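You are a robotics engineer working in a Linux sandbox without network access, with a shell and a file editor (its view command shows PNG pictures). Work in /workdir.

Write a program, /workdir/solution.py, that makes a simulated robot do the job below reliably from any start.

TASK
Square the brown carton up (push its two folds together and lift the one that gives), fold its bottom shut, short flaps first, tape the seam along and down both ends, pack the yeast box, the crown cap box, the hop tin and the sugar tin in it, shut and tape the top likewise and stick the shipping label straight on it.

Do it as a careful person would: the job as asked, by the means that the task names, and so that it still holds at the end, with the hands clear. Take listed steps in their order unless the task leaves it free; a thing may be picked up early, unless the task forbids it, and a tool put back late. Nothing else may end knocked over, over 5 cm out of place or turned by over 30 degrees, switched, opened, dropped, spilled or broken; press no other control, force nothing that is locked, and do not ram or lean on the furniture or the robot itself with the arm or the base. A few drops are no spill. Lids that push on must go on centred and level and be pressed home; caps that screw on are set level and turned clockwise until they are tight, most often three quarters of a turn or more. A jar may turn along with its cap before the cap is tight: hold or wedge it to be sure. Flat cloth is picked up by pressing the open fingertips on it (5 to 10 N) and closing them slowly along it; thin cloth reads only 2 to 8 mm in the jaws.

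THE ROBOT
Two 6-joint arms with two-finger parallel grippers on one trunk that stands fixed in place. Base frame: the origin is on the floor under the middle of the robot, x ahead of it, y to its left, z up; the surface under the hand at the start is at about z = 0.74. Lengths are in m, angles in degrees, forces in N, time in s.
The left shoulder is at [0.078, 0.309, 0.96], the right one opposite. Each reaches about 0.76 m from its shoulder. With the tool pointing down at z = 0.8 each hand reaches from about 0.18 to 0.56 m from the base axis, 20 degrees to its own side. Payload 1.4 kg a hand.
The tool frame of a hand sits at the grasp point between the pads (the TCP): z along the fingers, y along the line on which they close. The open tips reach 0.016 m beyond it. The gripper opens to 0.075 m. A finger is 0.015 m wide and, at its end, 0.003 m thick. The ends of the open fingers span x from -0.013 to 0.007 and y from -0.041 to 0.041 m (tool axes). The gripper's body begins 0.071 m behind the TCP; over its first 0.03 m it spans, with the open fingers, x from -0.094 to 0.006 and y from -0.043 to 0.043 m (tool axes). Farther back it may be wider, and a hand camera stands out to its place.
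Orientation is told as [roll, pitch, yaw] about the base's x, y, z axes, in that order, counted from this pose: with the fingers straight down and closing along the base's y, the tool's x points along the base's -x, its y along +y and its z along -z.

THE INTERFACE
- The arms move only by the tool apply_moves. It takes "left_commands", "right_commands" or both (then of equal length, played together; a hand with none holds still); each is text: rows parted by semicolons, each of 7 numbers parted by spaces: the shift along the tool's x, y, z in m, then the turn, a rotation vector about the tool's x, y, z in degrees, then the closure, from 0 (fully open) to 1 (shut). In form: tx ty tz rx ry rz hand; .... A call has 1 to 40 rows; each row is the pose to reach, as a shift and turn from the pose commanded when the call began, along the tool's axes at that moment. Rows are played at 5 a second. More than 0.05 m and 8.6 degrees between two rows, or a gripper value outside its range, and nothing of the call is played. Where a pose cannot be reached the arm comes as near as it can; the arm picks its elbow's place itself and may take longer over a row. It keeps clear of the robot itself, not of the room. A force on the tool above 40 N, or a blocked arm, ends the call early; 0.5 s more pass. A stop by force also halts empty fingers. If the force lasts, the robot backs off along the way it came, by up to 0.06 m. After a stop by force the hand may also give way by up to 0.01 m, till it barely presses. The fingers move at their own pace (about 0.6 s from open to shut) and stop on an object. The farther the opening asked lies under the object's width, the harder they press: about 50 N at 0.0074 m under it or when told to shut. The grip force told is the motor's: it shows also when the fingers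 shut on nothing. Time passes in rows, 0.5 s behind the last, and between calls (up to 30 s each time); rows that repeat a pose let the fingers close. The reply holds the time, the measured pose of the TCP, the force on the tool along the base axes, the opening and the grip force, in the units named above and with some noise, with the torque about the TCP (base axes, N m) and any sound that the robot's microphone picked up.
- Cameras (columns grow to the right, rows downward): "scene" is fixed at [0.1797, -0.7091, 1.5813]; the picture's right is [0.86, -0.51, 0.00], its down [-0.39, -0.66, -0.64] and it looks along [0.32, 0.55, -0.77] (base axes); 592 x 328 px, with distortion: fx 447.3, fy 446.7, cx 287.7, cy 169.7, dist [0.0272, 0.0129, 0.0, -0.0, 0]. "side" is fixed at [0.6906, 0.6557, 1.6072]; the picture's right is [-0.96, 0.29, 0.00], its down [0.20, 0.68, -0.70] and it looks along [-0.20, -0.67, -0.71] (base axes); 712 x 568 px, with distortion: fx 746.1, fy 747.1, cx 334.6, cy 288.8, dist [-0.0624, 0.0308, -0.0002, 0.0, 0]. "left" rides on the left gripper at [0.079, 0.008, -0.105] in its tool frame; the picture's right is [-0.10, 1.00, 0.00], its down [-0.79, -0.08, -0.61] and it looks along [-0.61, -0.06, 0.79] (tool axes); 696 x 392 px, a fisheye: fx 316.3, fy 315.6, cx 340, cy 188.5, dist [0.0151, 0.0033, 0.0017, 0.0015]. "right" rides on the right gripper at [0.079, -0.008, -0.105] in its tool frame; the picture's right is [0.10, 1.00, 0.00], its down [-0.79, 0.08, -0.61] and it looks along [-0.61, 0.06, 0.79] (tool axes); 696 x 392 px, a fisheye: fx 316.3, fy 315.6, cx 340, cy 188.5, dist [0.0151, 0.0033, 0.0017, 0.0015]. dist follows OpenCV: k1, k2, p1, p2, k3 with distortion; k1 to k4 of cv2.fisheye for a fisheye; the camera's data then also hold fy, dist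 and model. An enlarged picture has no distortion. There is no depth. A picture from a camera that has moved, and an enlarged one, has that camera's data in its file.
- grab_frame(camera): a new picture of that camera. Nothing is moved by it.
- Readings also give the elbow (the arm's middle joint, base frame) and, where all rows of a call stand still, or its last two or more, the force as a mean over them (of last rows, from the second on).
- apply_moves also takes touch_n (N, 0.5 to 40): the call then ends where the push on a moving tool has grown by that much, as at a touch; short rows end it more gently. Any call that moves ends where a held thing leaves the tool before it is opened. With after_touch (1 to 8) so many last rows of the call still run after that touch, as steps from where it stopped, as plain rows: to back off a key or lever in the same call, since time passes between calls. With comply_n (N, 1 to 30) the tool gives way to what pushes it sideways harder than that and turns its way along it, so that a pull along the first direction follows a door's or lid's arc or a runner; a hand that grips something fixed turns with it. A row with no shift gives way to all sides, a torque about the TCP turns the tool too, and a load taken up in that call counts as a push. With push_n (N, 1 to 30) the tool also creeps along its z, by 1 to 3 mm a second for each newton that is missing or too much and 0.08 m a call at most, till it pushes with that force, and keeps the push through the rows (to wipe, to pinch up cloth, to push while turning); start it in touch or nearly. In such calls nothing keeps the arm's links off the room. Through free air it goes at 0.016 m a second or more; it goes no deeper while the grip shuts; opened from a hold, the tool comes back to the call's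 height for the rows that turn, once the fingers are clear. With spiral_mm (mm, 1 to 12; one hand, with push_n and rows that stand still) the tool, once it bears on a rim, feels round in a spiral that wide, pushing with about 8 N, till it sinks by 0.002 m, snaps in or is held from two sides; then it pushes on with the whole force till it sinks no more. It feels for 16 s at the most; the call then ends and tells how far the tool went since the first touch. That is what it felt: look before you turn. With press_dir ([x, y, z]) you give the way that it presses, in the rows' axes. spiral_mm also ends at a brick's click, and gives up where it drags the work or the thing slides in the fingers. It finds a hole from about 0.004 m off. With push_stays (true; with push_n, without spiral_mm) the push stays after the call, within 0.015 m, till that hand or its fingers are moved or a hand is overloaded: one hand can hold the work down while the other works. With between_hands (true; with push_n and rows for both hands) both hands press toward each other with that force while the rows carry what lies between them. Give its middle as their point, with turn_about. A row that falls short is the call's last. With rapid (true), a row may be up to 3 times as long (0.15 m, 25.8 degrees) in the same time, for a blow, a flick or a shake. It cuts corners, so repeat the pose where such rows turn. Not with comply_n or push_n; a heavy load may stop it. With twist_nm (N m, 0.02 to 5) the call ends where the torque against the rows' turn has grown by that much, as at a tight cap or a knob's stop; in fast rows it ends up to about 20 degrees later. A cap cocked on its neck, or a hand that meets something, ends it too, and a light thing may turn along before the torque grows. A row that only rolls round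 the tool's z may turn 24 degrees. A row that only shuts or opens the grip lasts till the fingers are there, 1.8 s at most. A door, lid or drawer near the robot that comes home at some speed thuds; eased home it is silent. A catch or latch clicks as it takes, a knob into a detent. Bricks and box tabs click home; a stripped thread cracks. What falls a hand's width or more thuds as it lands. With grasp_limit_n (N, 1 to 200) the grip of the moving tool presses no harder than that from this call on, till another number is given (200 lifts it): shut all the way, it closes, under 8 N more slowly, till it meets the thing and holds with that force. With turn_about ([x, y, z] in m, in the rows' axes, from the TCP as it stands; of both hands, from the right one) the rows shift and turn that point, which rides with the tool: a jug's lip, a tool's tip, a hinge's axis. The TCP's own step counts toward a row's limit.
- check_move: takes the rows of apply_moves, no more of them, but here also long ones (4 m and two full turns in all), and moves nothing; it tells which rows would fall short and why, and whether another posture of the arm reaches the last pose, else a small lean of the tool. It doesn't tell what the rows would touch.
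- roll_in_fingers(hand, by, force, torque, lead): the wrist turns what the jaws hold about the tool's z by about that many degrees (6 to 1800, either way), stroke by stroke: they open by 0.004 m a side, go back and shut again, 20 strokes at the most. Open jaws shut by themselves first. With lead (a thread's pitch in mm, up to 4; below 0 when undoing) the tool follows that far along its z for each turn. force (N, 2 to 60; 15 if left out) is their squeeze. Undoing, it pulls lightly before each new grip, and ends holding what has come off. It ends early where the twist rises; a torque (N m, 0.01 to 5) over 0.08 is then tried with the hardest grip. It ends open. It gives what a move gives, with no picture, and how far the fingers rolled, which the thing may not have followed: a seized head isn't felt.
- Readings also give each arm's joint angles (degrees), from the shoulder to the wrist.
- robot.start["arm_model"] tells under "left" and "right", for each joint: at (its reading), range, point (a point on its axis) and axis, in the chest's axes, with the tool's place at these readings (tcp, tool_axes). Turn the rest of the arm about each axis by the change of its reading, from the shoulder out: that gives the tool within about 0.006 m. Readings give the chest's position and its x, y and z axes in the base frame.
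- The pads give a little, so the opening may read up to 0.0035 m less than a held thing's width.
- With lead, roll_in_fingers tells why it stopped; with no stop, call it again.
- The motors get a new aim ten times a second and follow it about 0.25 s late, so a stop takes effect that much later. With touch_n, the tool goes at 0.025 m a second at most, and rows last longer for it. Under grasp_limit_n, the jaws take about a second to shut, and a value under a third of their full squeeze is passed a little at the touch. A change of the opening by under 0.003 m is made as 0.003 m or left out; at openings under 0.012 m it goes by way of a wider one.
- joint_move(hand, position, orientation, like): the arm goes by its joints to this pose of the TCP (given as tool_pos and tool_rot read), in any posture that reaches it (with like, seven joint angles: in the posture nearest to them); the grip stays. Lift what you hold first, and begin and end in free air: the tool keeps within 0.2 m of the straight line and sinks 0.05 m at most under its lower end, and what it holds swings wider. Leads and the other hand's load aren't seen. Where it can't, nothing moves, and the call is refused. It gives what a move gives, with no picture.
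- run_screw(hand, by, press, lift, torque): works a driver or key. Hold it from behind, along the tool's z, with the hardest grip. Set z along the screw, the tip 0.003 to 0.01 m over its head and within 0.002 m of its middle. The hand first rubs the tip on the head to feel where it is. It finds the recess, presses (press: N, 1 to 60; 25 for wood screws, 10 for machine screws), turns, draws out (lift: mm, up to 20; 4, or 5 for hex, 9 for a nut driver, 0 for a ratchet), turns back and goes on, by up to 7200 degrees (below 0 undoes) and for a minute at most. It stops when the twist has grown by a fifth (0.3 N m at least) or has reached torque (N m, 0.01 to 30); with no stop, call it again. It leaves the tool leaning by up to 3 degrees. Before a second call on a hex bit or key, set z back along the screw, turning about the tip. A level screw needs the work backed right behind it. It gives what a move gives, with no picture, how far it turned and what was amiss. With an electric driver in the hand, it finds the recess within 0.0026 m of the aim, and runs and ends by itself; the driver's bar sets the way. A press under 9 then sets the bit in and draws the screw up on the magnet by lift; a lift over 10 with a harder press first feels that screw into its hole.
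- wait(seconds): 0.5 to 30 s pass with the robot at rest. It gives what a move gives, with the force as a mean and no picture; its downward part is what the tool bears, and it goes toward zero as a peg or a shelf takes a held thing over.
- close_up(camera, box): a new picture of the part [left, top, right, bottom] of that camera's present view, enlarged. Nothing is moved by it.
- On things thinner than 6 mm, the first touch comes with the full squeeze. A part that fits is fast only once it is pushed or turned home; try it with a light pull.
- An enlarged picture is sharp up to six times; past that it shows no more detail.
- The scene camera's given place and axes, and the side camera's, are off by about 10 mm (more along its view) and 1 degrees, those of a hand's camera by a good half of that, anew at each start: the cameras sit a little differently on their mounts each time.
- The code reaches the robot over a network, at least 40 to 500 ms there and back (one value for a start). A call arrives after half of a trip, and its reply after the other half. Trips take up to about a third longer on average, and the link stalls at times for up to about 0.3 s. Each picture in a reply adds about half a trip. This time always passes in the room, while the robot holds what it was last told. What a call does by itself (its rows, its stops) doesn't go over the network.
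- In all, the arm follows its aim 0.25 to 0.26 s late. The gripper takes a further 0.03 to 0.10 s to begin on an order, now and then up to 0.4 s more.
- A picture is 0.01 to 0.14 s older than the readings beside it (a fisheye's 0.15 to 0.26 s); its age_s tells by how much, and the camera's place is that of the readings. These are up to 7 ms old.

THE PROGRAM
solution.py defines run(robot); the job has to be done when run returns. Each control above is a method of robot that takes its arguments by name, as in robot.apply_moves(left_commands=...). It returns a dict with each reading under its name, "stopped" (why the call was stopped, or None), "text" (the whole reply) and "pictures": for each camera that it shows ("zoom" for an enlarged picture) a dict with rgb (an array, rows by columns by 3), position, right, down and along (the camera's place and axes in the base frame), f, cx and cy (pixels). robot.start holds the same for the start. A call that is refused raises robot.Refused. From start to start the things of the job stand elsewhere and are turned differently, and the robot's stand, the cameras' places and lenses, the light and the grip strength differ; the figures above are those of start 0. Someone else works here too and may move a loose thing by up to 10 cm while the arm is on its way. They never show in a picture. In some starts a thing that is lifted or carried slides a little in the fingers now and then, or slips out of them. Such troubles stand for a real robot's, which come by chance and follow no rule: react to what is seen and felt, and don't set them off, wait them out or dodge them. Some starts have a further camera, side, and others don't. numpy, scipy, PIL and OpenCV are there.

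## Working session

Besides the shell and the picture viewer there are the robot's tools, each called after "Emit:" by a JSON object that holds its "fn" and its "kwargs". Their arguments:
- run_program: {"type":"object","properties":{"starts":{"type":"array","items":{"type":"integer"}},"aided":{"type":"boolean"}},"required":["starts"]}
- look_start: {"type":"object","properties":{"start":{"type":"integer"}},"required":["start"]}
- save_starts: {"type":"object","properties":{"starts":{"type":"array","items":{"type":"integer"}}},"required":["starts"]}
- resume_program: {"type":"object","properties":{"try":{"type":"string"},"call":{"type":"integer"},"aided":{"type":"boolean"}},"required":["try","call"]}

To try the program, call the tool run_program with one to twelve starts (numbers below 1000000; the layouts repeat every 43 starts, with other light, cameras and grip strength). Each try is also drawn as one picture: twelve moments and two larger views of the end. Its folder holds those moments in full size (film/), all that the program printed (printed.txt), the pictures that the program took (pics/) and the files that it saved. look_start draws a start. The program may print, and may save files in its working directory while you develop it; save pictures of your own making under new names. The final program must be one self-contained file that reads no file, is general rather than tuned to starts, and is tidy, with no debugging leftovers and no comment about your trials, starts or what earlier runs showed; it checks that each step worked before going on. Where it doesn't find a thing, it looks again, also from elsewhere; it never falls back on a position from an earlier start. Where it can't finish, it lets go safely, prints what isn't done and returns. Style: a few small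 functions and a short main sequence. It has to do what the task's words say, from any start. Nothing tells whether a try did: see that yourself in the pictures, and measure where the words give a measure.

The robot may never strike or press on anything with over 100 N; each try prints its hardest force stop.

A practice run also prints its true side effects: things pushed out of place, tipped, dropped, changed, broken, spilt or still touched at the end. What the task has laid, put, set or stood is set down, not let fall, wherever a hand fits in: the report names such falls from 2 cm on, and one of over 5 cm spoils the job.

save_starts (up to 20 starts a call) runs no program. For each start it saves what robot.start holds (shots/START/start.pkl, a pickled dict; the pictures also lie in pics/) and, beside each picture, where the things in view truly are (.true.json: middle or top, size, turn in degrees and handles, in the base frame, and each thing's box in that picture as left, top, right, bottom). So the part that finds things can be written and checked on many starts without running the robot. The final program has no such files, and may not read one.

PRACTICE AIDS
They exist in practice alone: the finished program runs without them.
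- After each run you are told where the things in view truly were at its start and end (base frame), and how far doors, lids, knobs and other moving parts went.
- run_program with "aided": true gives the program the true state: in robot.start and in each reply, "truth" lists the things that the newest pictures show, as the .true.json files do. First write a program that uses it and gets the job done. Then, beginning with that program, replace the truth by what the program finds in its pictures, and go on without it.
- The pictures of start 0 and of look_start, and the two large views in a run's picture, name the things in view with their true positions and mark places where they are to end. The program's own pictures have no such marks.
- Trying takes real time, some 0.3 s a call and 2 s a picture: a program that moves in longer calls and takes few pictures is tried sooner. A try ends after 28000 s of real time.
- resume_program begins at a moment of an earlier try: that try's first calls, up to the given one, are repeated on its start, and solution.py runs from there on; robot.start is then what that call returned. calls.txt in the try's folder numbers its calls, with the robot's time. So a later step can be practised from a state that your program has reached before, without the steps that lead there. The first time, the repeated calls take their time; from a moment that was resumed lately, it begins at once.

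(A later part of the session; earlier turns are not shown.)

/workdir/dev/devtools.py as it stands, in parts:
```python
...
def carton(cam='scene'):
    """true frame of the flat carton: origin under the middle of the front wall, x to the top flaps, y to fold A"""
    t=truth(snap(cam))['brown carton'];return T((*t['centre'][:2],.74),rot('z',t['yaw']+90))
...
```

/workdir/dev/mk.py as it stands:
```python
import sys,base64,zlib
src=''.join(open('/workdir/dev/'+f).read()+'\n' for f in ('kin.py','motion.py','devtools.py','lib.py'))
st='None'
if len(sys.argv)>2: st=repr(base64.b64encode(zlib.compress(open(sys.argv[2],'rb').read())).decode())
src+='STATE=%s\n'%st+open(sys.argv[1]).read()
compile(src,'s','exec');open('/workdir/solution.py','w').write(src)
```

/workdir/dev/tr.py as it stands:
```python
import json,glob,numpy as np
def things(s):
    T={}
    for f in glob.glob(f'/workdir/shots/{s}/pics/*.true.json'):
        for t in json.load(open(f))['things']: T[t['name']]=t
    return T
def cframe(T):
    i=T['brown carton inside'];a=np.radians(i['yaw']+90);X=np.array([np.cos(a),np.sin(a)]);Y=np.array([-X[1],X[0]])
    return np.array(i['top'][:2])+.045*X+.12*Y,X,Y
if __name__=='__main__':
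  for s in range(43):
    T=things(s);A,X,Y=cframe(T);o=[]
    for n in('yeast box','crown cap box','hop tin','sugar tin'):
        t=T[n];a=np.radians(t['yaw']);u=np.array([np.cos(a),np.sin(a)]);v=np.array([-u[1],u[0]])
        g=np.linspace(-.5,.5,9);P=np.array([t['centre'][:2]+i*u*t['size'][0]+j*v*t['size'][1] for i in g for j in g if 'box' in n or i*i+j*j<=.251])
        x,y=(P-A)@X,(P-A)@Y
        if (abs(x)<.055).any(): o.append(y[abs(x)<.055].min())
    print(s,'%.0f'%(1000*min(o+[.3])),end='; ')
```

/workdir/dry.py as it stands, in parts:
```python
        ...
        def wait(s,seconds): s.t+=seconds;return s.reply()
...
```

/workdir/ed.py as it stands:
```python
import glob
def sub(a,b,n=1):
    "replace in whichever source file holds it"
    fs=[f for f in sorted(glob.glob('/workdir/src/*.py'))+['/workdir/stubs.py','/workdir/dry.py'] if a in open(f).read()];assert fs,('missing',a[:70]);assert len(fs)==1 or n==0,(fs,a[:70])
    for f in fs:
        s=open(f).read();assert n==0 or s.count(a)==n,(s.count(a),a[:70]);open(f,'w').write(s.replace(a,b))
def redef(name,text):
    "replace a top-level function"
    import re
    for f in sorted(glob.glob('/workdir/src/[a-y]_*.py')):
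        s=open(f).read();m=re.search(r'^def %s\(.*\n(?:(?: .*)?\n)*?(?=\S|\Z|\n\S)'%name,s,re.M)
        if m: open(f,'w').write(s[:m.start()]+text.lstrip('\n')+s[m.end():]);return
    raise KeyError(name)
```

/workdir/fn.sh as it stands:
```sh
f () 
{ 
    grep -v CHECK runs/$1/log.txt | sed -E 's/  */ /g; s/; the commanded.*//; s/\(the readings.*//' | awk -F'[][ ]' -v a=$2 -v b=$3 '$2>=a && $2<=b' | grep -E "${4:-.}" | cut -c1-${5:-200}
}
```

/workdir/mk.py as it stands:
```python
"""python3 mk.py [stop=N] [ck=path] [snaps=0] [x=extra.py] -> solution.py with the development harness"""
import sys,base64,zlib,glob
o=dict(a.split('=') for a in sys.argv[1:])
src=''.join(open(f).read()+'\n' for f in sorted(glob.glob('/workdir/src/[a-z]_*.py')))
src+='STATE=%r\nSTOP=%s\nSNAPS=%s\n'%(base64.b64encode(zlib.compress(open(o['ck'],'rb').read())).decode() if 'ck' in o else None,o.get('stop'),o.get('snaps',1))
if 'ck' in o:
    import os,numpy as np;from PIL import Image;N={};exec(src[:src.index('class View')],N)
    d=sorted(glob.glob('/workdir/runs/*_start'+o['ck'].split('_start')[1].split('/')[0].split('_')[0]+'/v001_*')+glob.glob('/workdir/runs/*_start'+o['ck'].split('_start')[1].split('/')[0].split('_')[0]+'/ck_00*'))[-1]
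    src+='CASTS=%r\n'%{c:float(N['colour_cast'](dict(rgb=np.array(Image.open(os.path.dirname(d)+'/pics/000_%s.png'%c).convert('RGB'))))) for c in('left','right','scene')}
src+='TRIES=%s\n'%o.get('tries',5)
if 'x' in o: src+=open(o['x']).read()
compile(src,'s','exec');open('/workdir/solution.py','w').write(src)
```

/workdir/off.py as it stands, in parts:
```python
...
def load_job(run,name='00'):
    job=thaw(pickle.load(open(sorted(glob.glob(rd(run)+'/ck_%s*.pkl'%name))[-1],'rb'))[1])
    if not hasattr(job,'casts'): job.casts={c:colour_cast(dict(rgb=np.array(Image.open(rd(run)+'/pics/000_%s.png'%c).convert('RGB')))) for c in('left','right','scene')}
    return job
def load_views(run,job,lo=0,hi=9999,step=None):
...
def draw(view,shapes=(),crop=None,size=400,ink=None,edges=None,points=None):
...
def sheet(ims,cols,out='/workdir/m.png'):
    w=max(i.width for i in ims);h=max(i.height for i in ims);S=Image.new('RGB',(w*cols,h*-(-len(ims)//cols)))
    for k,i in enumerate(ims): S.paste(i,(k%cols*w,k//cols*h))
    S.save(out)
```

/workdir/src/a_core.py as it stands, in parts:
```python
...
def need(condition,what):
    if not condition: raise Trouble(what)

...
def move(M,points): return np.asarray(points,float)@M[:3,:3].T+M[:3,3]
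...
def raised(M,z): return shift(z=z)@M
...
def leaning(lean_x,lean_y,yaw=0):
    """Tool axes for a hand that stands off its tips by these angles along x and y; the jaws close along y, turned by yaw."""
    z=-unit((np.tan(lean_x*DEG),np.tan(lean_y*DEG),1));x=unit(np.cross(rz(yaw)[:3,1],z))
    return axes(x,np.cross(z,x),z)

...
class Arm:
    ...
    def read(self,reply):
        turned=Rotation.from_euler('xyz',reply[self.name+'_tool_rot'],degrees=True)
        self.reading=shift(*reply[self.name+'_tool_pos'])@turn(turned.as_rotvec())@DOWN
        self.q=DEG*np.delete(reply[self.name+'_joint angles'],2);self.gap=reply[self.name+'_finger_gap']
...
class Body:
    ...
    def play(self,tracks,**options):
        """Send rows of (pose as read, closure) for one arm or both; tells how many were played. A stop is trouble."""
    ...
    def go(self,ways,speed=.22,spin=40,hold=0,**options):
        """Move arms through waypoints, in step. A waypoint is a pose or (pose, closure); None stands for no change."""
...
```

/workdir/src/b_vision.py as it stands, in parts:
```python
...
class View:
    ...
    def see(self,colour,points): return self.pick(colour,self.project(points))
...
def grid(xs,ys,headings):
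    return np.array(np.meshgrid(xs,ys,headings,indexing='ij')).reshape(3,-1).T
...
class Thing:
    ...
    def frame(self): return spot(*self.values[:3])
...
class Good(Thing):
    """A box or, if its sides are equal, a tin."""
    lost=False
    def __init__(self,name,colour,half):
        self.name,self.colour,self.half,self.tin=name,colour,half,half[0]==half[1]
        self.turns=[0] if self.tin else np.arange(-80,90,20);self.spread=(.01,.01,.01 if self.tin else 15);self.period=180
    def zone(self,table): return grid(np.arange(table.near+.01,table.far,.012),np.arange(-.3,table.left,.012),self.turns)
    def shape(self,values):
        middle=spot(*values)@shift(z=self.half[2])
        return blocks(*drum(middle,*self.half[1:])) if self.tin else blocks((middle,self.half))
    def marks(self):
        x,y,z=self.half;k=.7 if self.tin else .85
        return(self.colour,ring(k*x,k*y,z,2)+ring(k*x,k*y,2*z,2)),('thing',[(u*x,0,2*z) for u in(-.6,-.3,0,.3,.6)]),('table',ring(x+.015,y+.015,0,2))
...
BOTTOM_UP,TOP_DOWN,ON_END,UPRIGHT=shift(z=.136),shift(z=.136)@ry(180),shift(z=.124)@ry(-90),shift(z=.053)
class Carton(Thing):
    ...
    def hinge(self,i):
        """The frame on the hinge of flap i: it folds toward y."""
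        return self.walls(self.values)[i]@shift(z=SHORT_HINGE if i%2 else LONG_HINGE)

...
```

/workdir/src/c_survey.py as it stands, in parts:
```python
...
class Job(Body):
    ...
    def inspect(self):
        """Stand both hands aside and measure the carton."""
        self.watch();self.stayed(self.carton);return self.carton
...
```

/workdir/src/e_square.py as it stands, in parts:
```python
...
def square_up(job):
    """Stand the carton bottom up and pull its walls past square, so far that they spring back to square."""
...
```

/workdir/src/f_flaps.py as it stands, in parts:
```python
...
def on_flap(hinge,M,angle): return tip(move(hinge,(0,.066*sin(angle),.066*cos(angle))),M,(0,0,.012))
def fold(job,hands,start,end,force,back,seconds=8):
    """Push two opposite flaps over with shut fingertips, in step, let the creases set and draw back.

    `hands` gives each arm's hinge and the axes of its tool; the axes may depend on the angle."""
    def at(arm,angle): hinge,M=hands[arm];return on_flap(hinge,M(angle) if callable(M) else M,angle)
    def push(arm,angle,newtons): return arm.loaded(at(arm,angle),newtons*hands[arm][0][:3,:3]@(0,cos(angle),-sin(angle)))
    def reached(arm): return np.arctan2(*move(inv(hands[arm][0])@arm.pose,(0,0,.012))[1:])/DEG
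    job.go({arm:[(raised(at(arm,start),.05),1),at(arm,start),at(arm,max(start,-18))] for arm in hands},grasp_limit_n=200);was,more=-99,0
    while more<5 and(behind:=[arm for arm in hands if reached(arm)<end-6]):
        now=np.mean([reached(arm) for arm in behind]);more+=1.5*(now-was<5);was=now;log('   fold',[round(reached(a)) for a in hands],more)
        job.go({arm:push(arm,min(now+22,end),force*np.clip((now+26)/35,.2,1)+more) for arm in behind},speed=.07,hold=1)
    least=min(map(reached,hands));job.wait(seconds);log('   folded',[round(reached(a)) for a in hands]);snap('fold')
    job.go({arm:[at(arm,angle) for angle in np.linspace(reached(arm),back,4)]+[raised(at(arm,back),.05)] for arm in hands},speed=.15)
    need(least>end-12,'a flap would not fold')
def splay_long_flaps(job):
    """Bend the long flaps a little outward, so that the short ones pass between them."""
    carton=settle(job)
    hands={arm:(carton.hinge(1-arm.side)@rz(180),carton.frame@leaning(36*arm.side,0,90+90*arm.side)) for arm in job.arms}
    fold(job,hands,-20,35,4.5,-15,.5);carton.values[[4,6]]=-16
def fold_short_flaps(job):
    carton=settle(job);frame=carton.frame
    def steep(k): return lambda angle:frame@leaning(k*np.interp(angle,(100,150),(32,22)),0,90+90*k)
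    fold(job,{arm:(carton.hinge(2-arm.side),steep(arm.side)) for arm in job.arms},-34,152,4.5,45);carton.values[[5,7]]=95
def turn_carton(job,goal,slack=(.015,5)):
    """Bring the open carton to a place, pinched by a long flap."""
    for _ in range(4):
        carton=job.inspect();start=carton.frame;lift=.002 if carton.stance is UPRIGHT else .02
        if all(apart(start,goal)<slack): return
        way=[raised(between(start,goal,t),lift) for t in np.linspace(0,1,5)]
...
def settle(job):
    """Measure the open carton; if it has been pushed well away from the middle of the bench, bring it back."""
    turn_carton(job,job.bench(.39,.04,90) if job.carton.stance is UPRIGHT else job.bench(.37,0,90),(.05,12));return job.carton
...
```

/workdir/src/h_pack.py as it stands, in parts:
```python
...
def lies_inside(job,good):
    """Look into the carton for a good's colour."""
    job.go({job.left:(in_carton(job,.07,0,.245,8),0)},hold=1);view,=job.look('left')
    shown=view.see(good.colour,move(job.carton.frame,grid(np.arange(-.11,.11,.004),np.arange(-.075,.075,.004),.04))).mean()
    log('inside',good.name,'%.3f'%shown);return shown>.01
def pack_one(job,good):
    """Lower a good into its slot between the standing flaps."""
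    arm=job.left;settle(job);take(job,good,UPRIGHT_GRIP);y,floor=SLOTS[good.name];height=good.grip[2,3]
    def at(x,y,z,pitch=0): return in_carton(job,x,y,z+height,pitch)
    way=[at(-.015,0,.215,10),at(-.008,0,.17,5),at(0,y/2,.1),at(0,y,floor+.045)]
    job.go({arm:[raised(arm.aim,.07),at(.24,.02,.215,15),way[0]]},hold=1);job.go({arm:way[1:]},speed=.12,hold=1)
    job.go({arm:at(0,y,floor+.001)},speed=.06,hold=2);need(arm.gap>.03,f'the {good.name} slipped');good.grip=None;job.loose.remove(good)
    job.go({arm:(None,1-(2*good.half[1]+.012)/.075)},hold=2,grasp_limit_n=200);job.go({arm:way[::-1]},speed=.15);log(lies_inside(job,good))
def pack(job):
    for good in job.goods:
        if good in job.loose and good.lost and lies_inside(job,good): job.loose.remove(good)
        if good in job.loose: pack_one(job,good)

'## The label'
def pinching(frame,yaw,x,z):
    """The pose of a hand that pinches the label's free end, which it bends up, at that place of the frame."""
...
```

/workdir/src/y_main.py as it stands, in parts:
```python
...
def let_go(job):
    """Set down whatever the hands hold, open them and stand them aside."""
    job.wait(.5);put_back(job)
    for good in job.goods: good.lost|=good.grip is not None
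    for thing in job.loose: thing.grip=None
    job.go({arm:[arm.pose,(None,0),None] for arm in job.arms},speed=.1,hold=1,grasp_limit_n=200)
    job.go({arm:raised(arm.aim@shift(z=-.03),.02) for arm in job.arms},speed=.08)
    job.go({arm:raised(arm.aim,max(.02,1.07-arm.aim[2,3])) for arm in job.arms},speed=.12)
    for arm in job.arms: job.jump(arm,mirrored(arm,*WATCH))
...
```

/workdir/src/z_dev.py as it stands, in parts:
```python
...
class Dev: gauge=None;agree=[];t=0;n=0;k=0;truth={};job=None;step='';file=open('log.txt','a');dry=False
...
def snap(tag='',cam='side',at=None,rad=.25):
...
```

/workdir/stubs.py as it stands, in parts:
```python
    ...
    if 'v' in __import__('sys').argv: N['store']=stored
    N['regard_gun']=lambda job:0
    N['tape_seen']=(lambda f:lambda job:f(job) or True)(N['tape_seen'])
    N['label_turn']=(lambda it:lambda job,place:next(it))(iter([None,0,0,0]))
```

```bash
cd /workdir && (python3 dry.py 3 v & python3 dry.py 28 v > /tmp/o28; wait; cat /tmp/o28) 2>&1 | grep -E 'beam|clamp|store|start|rake' | grep -v turn_o | cut -c1-170
cat > /tmp/x.py <<'E'
_fold=fold
_log=log
def log(*a):
    _log(*a)
    if a[0]=='   fold' and max(a[1])>65: snap('f',at=(*Dev.job.carton.values[:2],.93),rad=.16)
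E
python3 mk.py ck=runs/070_start50/ck_03_splay_long_flaps.pkl tries=1 stop=4 x=/tmp/x.py; grep CHECKPOINT runs/070_start50/log.txt
```

```text
start 3: 416 calls 805 s 
   1clear_ left beam -9 #30 1 26 [0.179 0.281 0.845]
   1clear_ store yeast 38,46,120 #36
   1clear_ store hop t 28,34,0 #44
   1clear_ store sugar 47,46,300 #52
   6tape_s right beam 7 #148 8 18 [ 0.192 -0.431  0.847]
   13return right beam 7 #387 5 18 [ 0.192 -0.432  0.847]
start 28: 433 calls 840 s 
   1clear_ store crown 39,36,0 #36
   1clear_ store hop t 49,36,0 #44
   1clear_ store sugar 37,27,0 #52
   1clear_ rake yeast box 1 #52
   1clear_ store yeast 48,27,0 #70
   2square right clamp -6 #113 0mm [ 0.51 -0.12  1.06] [  7  39  44  86  59 102]
   3splay_ left clamp -17 #126 2mm [ 0.56 -0.05  0.98] [ 30  55  33  51  59 -47]
   8splay_ left clamp -9 #255 1mm [ 0.57 -0.    0.9 ] [ 25  62  33  56  58 -55]
   9pack left clamp -11 #280 1mm [ 0.44 -0.03  0.99] [ 42  48  33  81  82 -47]
[26 32s] CHECKPOINT 00_survey 26
[53 83s] CHECKPOINT 01_clear_bench 53
[105 188s] CHECKPOINT 02_square_up 105
[121 204s] CHECKPOINT 03_splay_long_flaps 121
[143 236s] CHECKPOINT 04_fold_short_flaps 143
```

Emit:
{"fn": "resume_program", "kwargs": {"try": "070_start50", "call": 121, "aided": true}}

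```text
start 50: the program ran to its end; ended at 234 s after 21 calls; force stops 0; side effects: none; picture: runs/071_start50/film.png
truly, at the start (base frame, m): brown carton middle [0.468, 0.017, 0.742], turned -97.0 degrees; yeast box middle [0.444, 0.225, 0.755], turned 130.0 degrees; brown carton inside top [0.424, 0.022, 0.828], turned -97.0 degrees; crown cap box middle [0.27, 0.264, 0.76], turned 101.0 degrees; hop tin middle [0.486, 0.321, 0.76], turned -80.0 degrees; sugar tin middle [0.589, 0.198, 0.759], turned 114.0 degrees; shipping label middle [0.677, -0.335, 0.815], turned -55.0 degrees; brown carton back bottom flap middle [0.355, -0.141, 0.752], turned to 0.0 degrees (shut 90.0, open 0.0); brown carton back wall middle [0.448, -0.152, 0.752], turned to 178.0 degrees (shut 90.0, open 0.0); brown carton front bottom flap middle [0.375, 0.028, 0.742], turned to 0.0 degrees (shut 90.0, open 0.0); brown carton left bottom flap middle [0.383, 0.062, 0.749], turned to 0.0 degrees (shut 90.0, open 0.0); brown carton left wall middle [0.472, 0.052, 0.749], turned to 2.0 degrees (shut 90.0, open 0.0); brown carton back top flap middle [0.541, -0.163, 0.752], turned to 0.0 degrees (shut 90.0, open 0.0); brown carton front top flap middle [0.561, 0.006, 0.742], turned to 0.0 degrees (shut 90.0, open 0.0); brown carton left top flap middle [0.562, 0.041, 0.749], turned to 0.0 degrees (shut 90.0, open 0.0); red tape gun middle [0.399, -0.448, 0.769], turned 5.0 degrees
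truly, at the end (base frame, m): brown carton middle [0.25, -0.013, 0.876], turned -91.0 degrees; yeast box middle [0.361, 0.451, 0.755], turned -90.0 degrees; brown carton inside top [0.337, -0.015, 0.921], turned -91.0 degrees; crown cap box middle [0.27, 0.465, 0.76], turned -180.0 degrees; hop tin middle [0.486, 0.321, 0.76], turned -80.0 degrees; sugar tin middle [0.269, 0.373, 0.759], turned -156.0 degrees; shipping label middle [0.677, -0.335, 0.815], turned -55.0 degrees; brown carton left bottom flap middle [0.337, 0.061, 0.919], turned to 95.1 degrees (shut 90.0, open 0.0); brown carton right bottom flap middle [0.337, -0.097, 0.919], turned to 95.8 degrees (shut 90.0, open 0.0); brown carton front bottom flap middle [0.238, -0.013, 0.969], turned to -16.6 degrees (shut 90.0, open 0.0); brown carton back bottom flap middle [0.437, -0.023, 0.968], turned to -18.5 degrees (shut 90.0, open 0.0); brown carton left wall middle [0.339, 0.104, 0.876], turned to 87.7 degrees (shut 90.0, open 0.0); brown carton right wall middle [0.334, -0.14, 0.876], turned to 87.7 degrees (shut 90.0, open 0.0); brown carton back wall middle [0.423, -0.023, 0.876], turned to 92.3 degrees (shut 90.0, open 0.0); brown carton left top flap middle [0.339, 0.104, 0.787], turned to 0.4 degrees (shut 90.0, open 0.0); brown carton right top flap middle [0.334, -0.141, 0.787], turned to -1.3 degrees (shut 90.0, open 0.0)
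truly, parts that move: brown carton back bottom flap turns from 90 (shut) to 0 (open) degrees: 0 at the start, -39.5 to 3 on the way, -18.5 at the end; brown carton back wall turns from 90 (shut) to 0 (open) degrees: 178 at the start, 54.8 to 178 on the way, 92.3 at the end; brown carton front bottom flap turns from 90 (shut) to 0 (open) degrees: 0 at the start, -36.1 to 1.3 on the way, -16.6 at the end; brown carton left bottom flap turns from 90 (shut) to 0 (open) degrees: 0 at the start, -4.7 to 156.6 on the way, 95.1 at the end; brown carton left wall turns from 90 (shut) to 0 (open) degrees: 2 at the start, 1.9 to 125.2 on the way, 87.7 at the end; brown carton back top flap turns from 90 (shut) to 0 (open) degrees: 0 at the start, -0.8 to 1.8 on the way, -0.1 at the end; brown carton front top flap turns from 90 (shut) to 0 (open) degrees: 0 at the start, -0.6 to 1.8 on the way, 0.6 at the end; brown carton left top flap turns from 90 (shut) to 0 (open) degrees: 0 at the start, 0 to 0.9 on the way, 0.4 at the end
```

```bash
cd /workdir && . ./fn.sh; f 071_start50 120 150 'fold|play' 130 | sed -E 's/ q\([^)]*\)//g; s/s[0-9]+_fold_short_flaps_//' | tail -22
```

```text
[127 212s] play 4 L (340 110 998) e(-1 7 -2) 2deg F(-1 3 -1) g0.0 R (335 -147 998) e(-4 -9 -2) 2deg F(-5 -4 -
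[127 212s] fold [1, -2] 0.0
[128 213s] play 4 L (338 92 995) e(-1 16 0) 4deg F(0 5 1) g0.0 R (335 -129 993) e(-6 -19 -2) 4deg F(-2 -5 1) 
[128 213s] fold [18, 15] 0.0
[129 214s] play 3 L (337 73 984) e(2 14 3) 3deg F(0 4 2) g0.0 R (338 -111 983) e(-3 -18 2) 3deg F(-2 -5 2) g0
[129 214s] fold [37, 35] 0.0
[130 215s] play 3 L (335 58 967) e(4 7 8) 2deg F(0 3 4) g0.0 R (339 -96 966) e(0 -11 5) 2deg F(-6 -5 0) g0.0
[130 215s] fold [57, 56] 0.0
[131 217s] play 3 L (337 51 950) e(8 0 17) 3deg F(2 2 7) g0.0 R (341 -89 948) e(4 -5 14) 1deg F(2 -2 9) g0.
[131 217s] fold [74, 75] 0.0
[132 217s] snap f bbf-19 bw94 fbf-17 lbf80 lw86 rbf80 rw86
[133 218s] play 3 L (336 49 923) e(8 -9 14) 4deg F(-3 1 3) g0.0 R (341 -88 922) e(6 3 11) 2deg F(1 0 3) g0.
[133 218s] fold [99, 101] 0.0
[134 218s] snap f bbf-19 bw92 fbf-17 lbf106 lw88 rbf108 rw88
[135 220s] play 4 L (336 58 896) e(8 -16 12) 4deg F(0 -2 4) g0.0 R (338 -95 895) e(7 12 10) 4deg F(0 1 2) g
[135 220s] fold [125, 127] 0.0
[136 220s] snap f bbf-19 bw92 fbf-17 lbf133 lw88 rbf133 rw88
[137 221s] play 4 L (336 77 879) e(6 -21 11) 5deg F(-2 -2 4) g0.0 R (336 -114 876) e(7 18 8) 5deg F(2 6 3) 
[138 230s] folded [150, 153]
[139 230s] snap fold bw92 fbf-17 lbf157 lw88 rbf158 rw88
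[140 232s] play 9 L (336 65 1029) e(-1 1 -1) 0deg F(-2 2 -3) g0.0 R (341 -101 1029) e(0 -2 0) 0deg F(-5 -1 -4
[142 234s] snap end bbf-18 bw92 fbf-17 lbf95 lw88 rbf96 rw88
```

```bash
cd /workdir && cat > /tmp/a.py <<'E'
from off import *
import re
ims=[]
for run in sorted(glob.glob('/workdir/runs/070_*')):
    L=open(run+'/log.txt').read();ns=[int(n) for n in re.findall(r'\[(\d+) \d+s\] inside',L)]
    if not ns: continue
    run=run.split('/')[-1];job=load_job(run,'08');out=[]
    for n in ns:
        v,=load_views(run,job,n,n);P=move(job.carton.frame,grid(np.arange(-.11,.11,.004),np.arange(-.075,.075,.004),.04))
        s=[v.see(g.colour,P).mean() for g in job.goods];out.append(' '.join('%3d'%(1000*x) for x in s))
        if len(out)==3 and s[2]<.01 or run.endswith('85') and len(out)==4: ims.append(draw(v,size=460))
    print(run[-2:],' | '.join(out))
sheet(ims,3)
E
python3 - < /tmp/a.py
```

```text
46  44   0   0   0 |  37  68   0   0 |   8  66  62   0 |   7  32  63  23
49  45   0   0   0 |  42 120   0   0 |  14 121  51   0 |  14  55  58  42
56  33   0   0   0 |  29 105   0   0 |   6 109  54   0 |   5  48  55  42
63  40   0   0   0 |  40 122   0   0 |   9 120  52   0
67  48   0   0   0 |  45 112   0   0 |   3 120  50   0 |   3  58  53  31
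68  45   3   0   0 |  42 128   0   0 |   5 140  51   0 |   5  68  52  27
74  26   0   0   0 |  26 119   0   0 |   8 119  48   0 |   9  58  56  34
79  39   1   0   0 |  37 125   0   0 |  10 125  50   0 |   8  60  55  36
85  47   0   0   3 |  36 100   0   3 |  42 109   0   1 |   9 113  58   5 |   7  51  70  50
```

View /workdir/m.png

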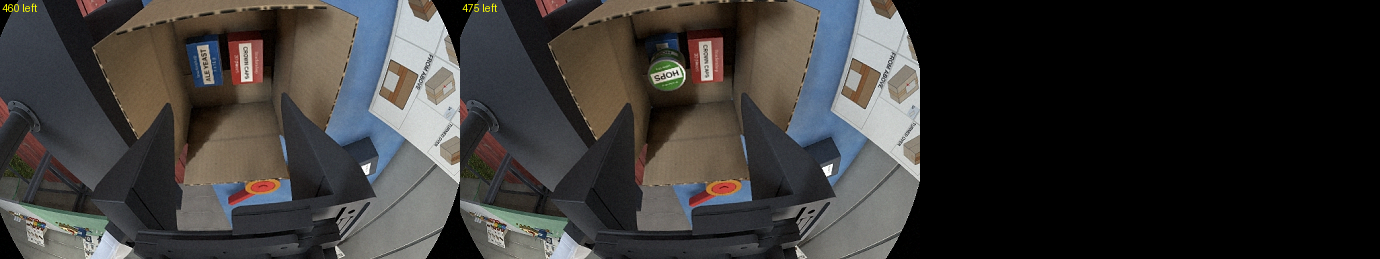

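```bash
cd /workdir && cat > /tmp/e.py <<'E'
from ed import *
sub("def fold(job,hands,start,end,force,back,seconds=8):","def fold(job,hands,start,end,force,back,seconds=8,patience=4):")
sub("the axes may depend on the angle.\"\"\"","the axes may depend on the angle.\n    Each time a flap stalls the push grows, as often as `patience` allows.\"\"\"")
s=open('src/f_flaps.py').read();a=s.index(";was,more=-99,0");b=s.index("def splay_long_flaps")
s=s[:a]+''';now,stalls=dict.fromkeys(hands,-99),0
    while True:
        was,now=now,{arm:reached(arm) for arm in hands};behind=[arm for arm in hands if now[arm]<end-6]
        stalls+=any(now[arm]<was[arm]+3 for arm in behind);log('   fold',[round(reached(a)) for a in hands],stalls)
        if not behind or stalls>patience: break
        angle=np.mean([now[arm] for arm in behind])
        job.go({arm:push(arm,min(angle+22,end),force*np.clip((angle+26)/35,.2,1)+1.5*stalls) for arm in behind},speed=.07,hold=1)
    folded=min(now.values())>end-12
    if folded: job.wait(seconds);log('   folded',[round(reached(a)) for a in hands]);snap('fold')
    job.go({arm:[at(arm,angle) for angle in np.linspace(reached(arm),back,4)]+[raised(at(arm,back),.05)] for arm in hands},speed=.15)
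    need(folded,'a flap would not fold')
'''+s[b:]
open('src/f_flaps.py','w').write(s)
redef('fold_short_flaps','''
def fold_short_flaps(job):
    """Bend both short flaps well into the carton, so that they stay about level. A carton without a bottom would shear under a hard push."""
    carton=job.inspect();loose=carton.stance is BOTTOM_UP
    if loose and abs(carton.values[3]-90)>7: square_up(job);splay_long_flaps(job)
    def steep(k): return lambda angle:carton.frame@leaning(k*np.interp(angle,(100,150),(32,22)),0,90+90*k)
    settle(job);fold(job,{arm:(carton.hinge(2-arm.side),steep(arm.side)) for arm in job.arms},-34,152,4.5,45,patience=0 if loose else 3)
    carton.values[[5,7]]=95;need(abs(job.inspect().values[3]-90)<12,'the carton has gone out of square')
''')
sub("need(arm.gap>.03,f'the {good.name} slipped');good.grip=None;job.loose.remove(good)","need(arm.gap>.03,f'the {good.name} slipped');good.grip,good.released=None,True")
sub(";log(lies_inside(job,good))",";need(lies_inside(job,good),f'the {good.name} is not in the carton')")
sub("return shown>.01","return shown>.012")
redef('pack','''
def pack(job):
    for good in job.goods:
        if good not in job.loose: continue
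        if not(good.released and lies_inside(job,good)): pack_one(job,good)
        job.loose.remove(good)
''')
sub("    lost=False\n","    released=False\n")
sub("good.lost|=good.grip is not None","good.released|=good.grip is not None")
sub("    N['regard_gun']=lambda job:0","    N['regard_gun']=lambda job:0\n    N['lies_inside']=(lambda f:lambda job,good:f(job,good) or True)(N['lies_inside'])")
E
python3 - < /tmp/e.py && python3 mk.py && python3 dry.py 12 | cut -c1-600
```

```text
start 12: 411 calls 782 s 2square right table 0| 3splay_ left clamp -5| 6tape_s left carton -14| 7turn_o left clamp -4| 7turn_o right clamp -5| 9pack left carton 0| 12tape_s left carton -16| 12tape_s gun-carton 5
```

Emit:
{"fn": "run_program", "kwargs": {"starts": [44,45,47,48,51,52,53,54,57,58,59,73], "aided": true}}

```text
start 44: the program ran to its end; ended at 934 s after 495 calls; force stops 0; side effects: none; picture: runs/072_start44/film.png
truly, at the start (base frame, m): brown carton middle [0.485, -0.025, 0.742], turned -103.0 degrees; yeast box middle [0.424, 0.321, 0.755], turned 61.0 degrees; brown carton inside top [0.442, -0.015, 0.828], turned -103.0 degrees; crown cap box middle [0.319, 0.368, 0.76], turned 13.0 degrees; hop tin middle [0.55, 0.253, 0.76], turned 65.0 degrees; sugar tin middle [0.54, 0.36, 0.759], turned -50.0 degrees; shipping label middle [0.676, -0.269, 0.815], turned -113.0 degrees; brown carton back bottom flap middle [0.357, -0.171, 0.752], turned to 0.0 degrees (shut 90.0, open 0.0); brown carton right bottom flap middle [0.353, -0.206, 0.745], turned to -0.0 degrees (shut 90.0, open 0.0); brown carton front bottom flap middle [0.394, -0.005, 0.742], turned to 0.0 degrees (shut 90.0, open 0.0); brown carton left bottom flap middle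 [0.405, 0.029, 0.749], turned to 0.0 degrees (shut 90.0, open 0.0); brown carton back wall middle [0.449, -0.191, 0.752], turned to 178.0 degrees (shut 90.0, open 0.0); brown carton left wall middle [0.493, 0.009, 0.749], turned to 2.0 degrees (shut 90.0, open 0.0); brown carton back top flap middle [0.54, -0.211, 0.752], turned to 0.0 degrees (shut 90.0, open 0.0); brown carton front top flap middle [0.577, -0.045, 0.742], turned to 0.0 degrees (shut 90.0, open 0.0); brown carton left top flap middle [0.581, -0.01, 0.749], turned to 0.0 degrees (shut 90.0, open 0.0)
truly, at the end (base frame, m): brown carton middle [0.446, 0.105, 0.792], turned -17.0 degrees; yeast box middle [0.414, -0.013, 0.762], turned -17.0 degrees; brown carton inside top [0.421, 0.022, 0.748], turned -17.0 degrees; crown cap box middle [0.434, 0.047, 0.767], turned -17.0 degrees; hop tin middle [0.417, -0.012, 0.797], turned 49.0 degrees; sugar tin middle [0.436, 0.049, 0.806], turned -171.0 degrees; shipping label middle [0.441, 0.057, 0.845], turned -108.0 degrees; brown carton left top flap middle [0.349, 0.045, 0.835], turned to 95.2 degrees (shut 90.0, open 0.0); brown carton front top flap middle [0.434, 0.063, 0.843], turned to 90.4 degrees (shut 90.0, open 0.0); brown carton left wall middle [0.307, 0.056, 0.792], turned to 87.7 degrees (shut 90.0, open 0.0); brown carton back top flap middle [0.415, -0.022, 0.843], turned to 90.2 degrees (shut 90.0, open 0.0); brown carton back wall middle [0.402, -0.063, 0.792], turned to 92.3 degrees (shut 90.0, open 0.0); brown carton left bottom flap middle [0.349, 0.045, 0.745], turned to 89.7 degrees (shut 90.0, open 0.0); red tape gun middle [0.447, -0.45, 0.769], turned 5.0 degrees; brown carton right top flap middle [0.499, -0.004, 0.835],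 turned to 95.2 degrees (shut 90.0, open 0.0); brown carton front bottom flap middle [0.434, 0.063, 0.742], turned to 90.0 degrees (shut 90.0, open 0.0)
truly, parts that move: brown carton back bottom flap turns from 90 (shut) to 0 (open) degrees: 0 at the start, -33.2 to 90.4 on the way, 90 at the end; brown carton right bottom flap turns from 90 (shut) to 0 (open) degrees: -0 at the start, -3.3 to 157.1 on the way, 89.8 at the end; brown carton front bottom flap turns from 90 (shut) to 0 (open) degrees: 0 at the start, -35.2 to 90.4 on the way, 90 at the end; brown carton left bottom flap turns from 90 (shut) to 0 (open) degrees: 0 at the start, -4.4 to 157.4 on the way, 89.7 at the end; brown carton back wall turns from 90 (shut) to 0 (open) degrees: 178 at the start, 47.5 to 178 on the way, 92.3 at the end; brown carton left wall turns from 90 (shut) to 0 (open) degrees: 2 at the start, 1.9 to 132.5 on the way, 87.7 at the end; brown carton back top flap turns from 90 (shut) to 0 (open) degrees: 0 at the start, -35.4 to 90.5 on the way, 90.2 at the end; brown carton front top flap turns from 90 (shut) to 0 (open) degrees: 0 at the start, -37.3 to 90.4 on the way, 90.4 at the end

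start 45: the program ran to its end; ended at 199 s after 142 calls; force stops 0; side effects: none; picture: runs/072_start45/film.png
truly, at the start (base frame, m): brown carton middle [0.496, 0.079, 0.742], turned -99.0 degrees; yeast box middle [0.494, 0.394, 0.755], turned 126.0 degrees; brown carton inside top [0.452, 0.086, 0.828], turned -99.0 degrees; crown cap box middle [0.531, 0.267, 0.76], turned 29.0 degrees; hop tin middle [0.261, 0.242, 0.76], turned 68.0 degrees; sugar tin middle [0.365, 0.364, 0.759], turned -146.0 degrees; shipping label middle [0.602, -0.32, 0.815], turned -124.0 degrees; brown carton back bottom flap middle [0.377, -0.075, 0.752], turned to 0.0 degrees (shut 90.0, open 0.0); brown carton front bottom flap middle [0.404, 0.093, 0.742], turned to 0.0 degrees (shut 90.0, open 0.0); brown carton back wall middle [0.47, -0.089, 0.752], turned to 178.0 degrees (shut 90.0, open 0.0); brown carton left bottom flap middle [0.413, 0.127, 0.749], turned to 0.0 degrees (shut 90.0, open 0.0); brown carton left wall middle [0.502, 0.113, 0.749], turned to 2.0 degrees (shut 90.0, open 0.0); brown carton back top flap middle [0.563, -0.104, 0.752], turned to 0.0 degrees (shut 90.0, open 0.0); brown carton front top flap middle [0.589, 0.064, 0.742], turned to 0.0 degrees (shut 90.0, open 0.0); brown carton left top flap middle [0.591, 0.099, 0.749], turned to 0.0 degrees (shut 90.0, open 0.0)
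truly, at the end (base frame, m): brown carton middle [0.496, 0.079, 0.742], turned -99.0 degrees; yeast box middle [0.494, 0.394, 0.755], turned 126.0 degrees; brown carton inside top [0.452, 0.086, 0.828], turned -99.0 degrees; crown cap box middle [0.531, 0.267, 0.76], turned 29.0 degrees; hop tin middle [0.279, 0.463, 0.76], turned 68.0 degrees; sugar tin middle [0.365, 0.364, 0.759], turned -146.0 degrees; shipping label middle [0.602, -0.32, 0.815], turned -124.0 degrees; brown carton right bottom flap middle [0.376, -0.11, 0.745], turned to -0.0 degrees (shut 90.0, open 0.0); brown carton left bottom flap middle [0.413, 0.127, 0.749], turned to 0.0 degrees (shut 90.0, open 0.0); red tape gun middle [0.399, -0.448, 0.769], turned 5.0 degrees; brown carton back bottom flap middle [0.377, -0.075, 0.752], turned to 0.0 degrees (shut 90.0, open 0.0); brown carton front bottom flap middle [0.404, 0.093, 0.742], turned to 0.0 degrees (shut 90.0, open 0.0); brown carton right wall middle [0.465, -0.124, 0.745], turned to 2.0 degrees (shut 90.0, open 0.0); brown carton back wall middle [0.47, -0.089, 0.752], turned to 178.0 degrees (shut 90.0, open 0.0); brown carton left wall middle [0.502, 0.113, 0.749], turned to 2.0 degrees (shut 90.0, open 0.0); brown carton right top flap middle [0.553, -0.138, 0.745], turned to -0.0 degrees (shut 90.0, open 0.0)
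truly, parts that move: brown carton back bottom flap turns from 90 (shut) to 0 (open) degrees: 0 at the start, 0 to 0 on the way, 0 at the end; brown carton front bottom flap turns from 90 (shut) to 0 (open) degrees: 0 at the start, 0 to 0 on the way, 0 at the end; brown carton back wall turns from 90 (shut) to 0 (open) degrees: 178 at the start, 178 to 178 on the way, 178 at the end; brown carton left bottom flap turns from 90 (shut) to 0 (open) degrees: 0 at the start, 0 to 0 on the way, 0 at the end; brown carton left wall turns from 90 (shut) to 0 (open) degrees: 2 at the start, 2 to 2 on the way, 2 at the end; brown carton back top flap turns from 90 (shut) to 0 (open) degrees: 0 at the start, 0 to 0 on the way, 0 at the end; brown carton front top flap turns from 90 (shut) to 0 (open) degrees: 0 at the start, 0 to 0 on the way, 0 at the end; brown carton left top flap turns from 90 (shut) to 0 (open) degrees: 0 at the start, 0 to 0 on the way, 0 at the end
Not done: making room, squaring the carton up, opening the long bottom flaps out, folding the short bottom flaps, folding the long bottom flaps, taping the bottom, turning the carton over, opening the long top flaps out, packing, folding the short top flaps, folding the long top flaps, taping the top, putting the tape gun back, sticking the label on

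start 47: the program ran to its end; ended at 892 s after 507 calls; force stops 0; side effects: none; picture: runs/072_start47/film.png
truly, at the start (base frame, m): brown carton middle [0.43, -0.088, 0.742], turned -68.0 degrees; yeast box middle [0.35, 0.218, 0.755], turned 94.0 degrees; brown carton inside top [0.388, -0.104, 0.828], turned -68.0 degrees; crown cap box middle [0.487, 0.205, 0.76], turned -67.0 degrees; hop tin middle [0.619, 0.16, 0.76], turned 2.0 degrees; sugar tin middle [0.398, 0.352, 0.759], turned -2.0 degrees; shipping label middle [0.67, -0.387, 0.815], turned -113.0 degrees; brown carton left bottom flap middle [0.333, -0.088, 0.749], turned to 0.0 degrees (shut 90.0, open 0.0); brown carton front bottom flap middle [0.343, -0.122, 0.742], turned to 0.0 degrees (shut 90.0, open 0.0); brown carton left wall middle [0.417, -0.055, 0.749], turned to 2.0 degrees (shut 90.0, open 0.0); brown carton back bottom flap middle [0.406, -0.28, 0.752], turned to 0.0 degrees (shut 90.0, open 0.0); brown carton back wall middle [0.493, -0.246, 0.752], turned to 178.0 degrees (shut 90.0, open 0.0); brown carton right bottom flap middle [0.422, -0.311, 0.745], turned to -0.0 degrees (shut 90.0, open 0.0); brown carton left top flap middle [0.5, -0.022, 0.749], turned to 0.0 degrees (shut 90.0, open 0.0); brown carton front top flap middle [0.517, -0.053, 0.742], turned to 0.0 degrees (shut 90.0, open 0.0); brown carton right wall middle [0.506, -0.278, 0.745], turned to 2.0 degrees (shut 90.0, open 0.0)
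truly, at the end (base frame, m): brown carton middle [0.455, 0.104, 0.792], turned -16.0 degrees; yeast box middle [0.429, -0.015, 0.762], turned -15.0 degrees; brown carton inside top [0.43, 0.02, 0.748], turned -16.0 degrees; crown cap box middle [0.444, 0.047, 0.767], turned -16.0 degrees; hop tin middle [0.423, -0.013, 0.797], turned -15.0 degrees; sugar tin middle [0.444, 0.047, 0.806], turned -19.0 degrees; shipping label middle [0.454, 0.057, 0.845], turned -107.0 degrees; brown carton left top flap middle [0.358, 0.043, 0.836], turned to 94.8 degrees (shut 90.0, open 0.0); brown carton front top flap middle [0.443, 0.062, 0.843], turned to 90.4 degrees (shut 90.0, open 0.0); brown carton left wall middle [0.317, 0.054, 0.792], turned to 87.7 degrees (shut 90.0, open 0.0); brown carton back top flap middle [0.424, -0.023, 0.843], turned to 90.2 degrees (shut 90.0, open 0.0); brown carton back wall middle [0.412, -0.065, 0.792], turned to 92.3 degrees (shut 90.0, open 0.0); brown carton left bottom flap middle [0.358, 0.043, 0.745], turned to 89.7 degrees (shut 90.0, open 0.0); brown carton front bottom flap middle [0.443, 0.062, 0.742], turned to 90.0 degrees (shut 90.0, open 0.0); brown carton right top flap middle [0.509, -0.004, 0.835], turned to 95.3 degrees (shut 90.0, open 0.0); red tape gun middle [0.444, -0.499, 0.769], turned 4.0 degrees
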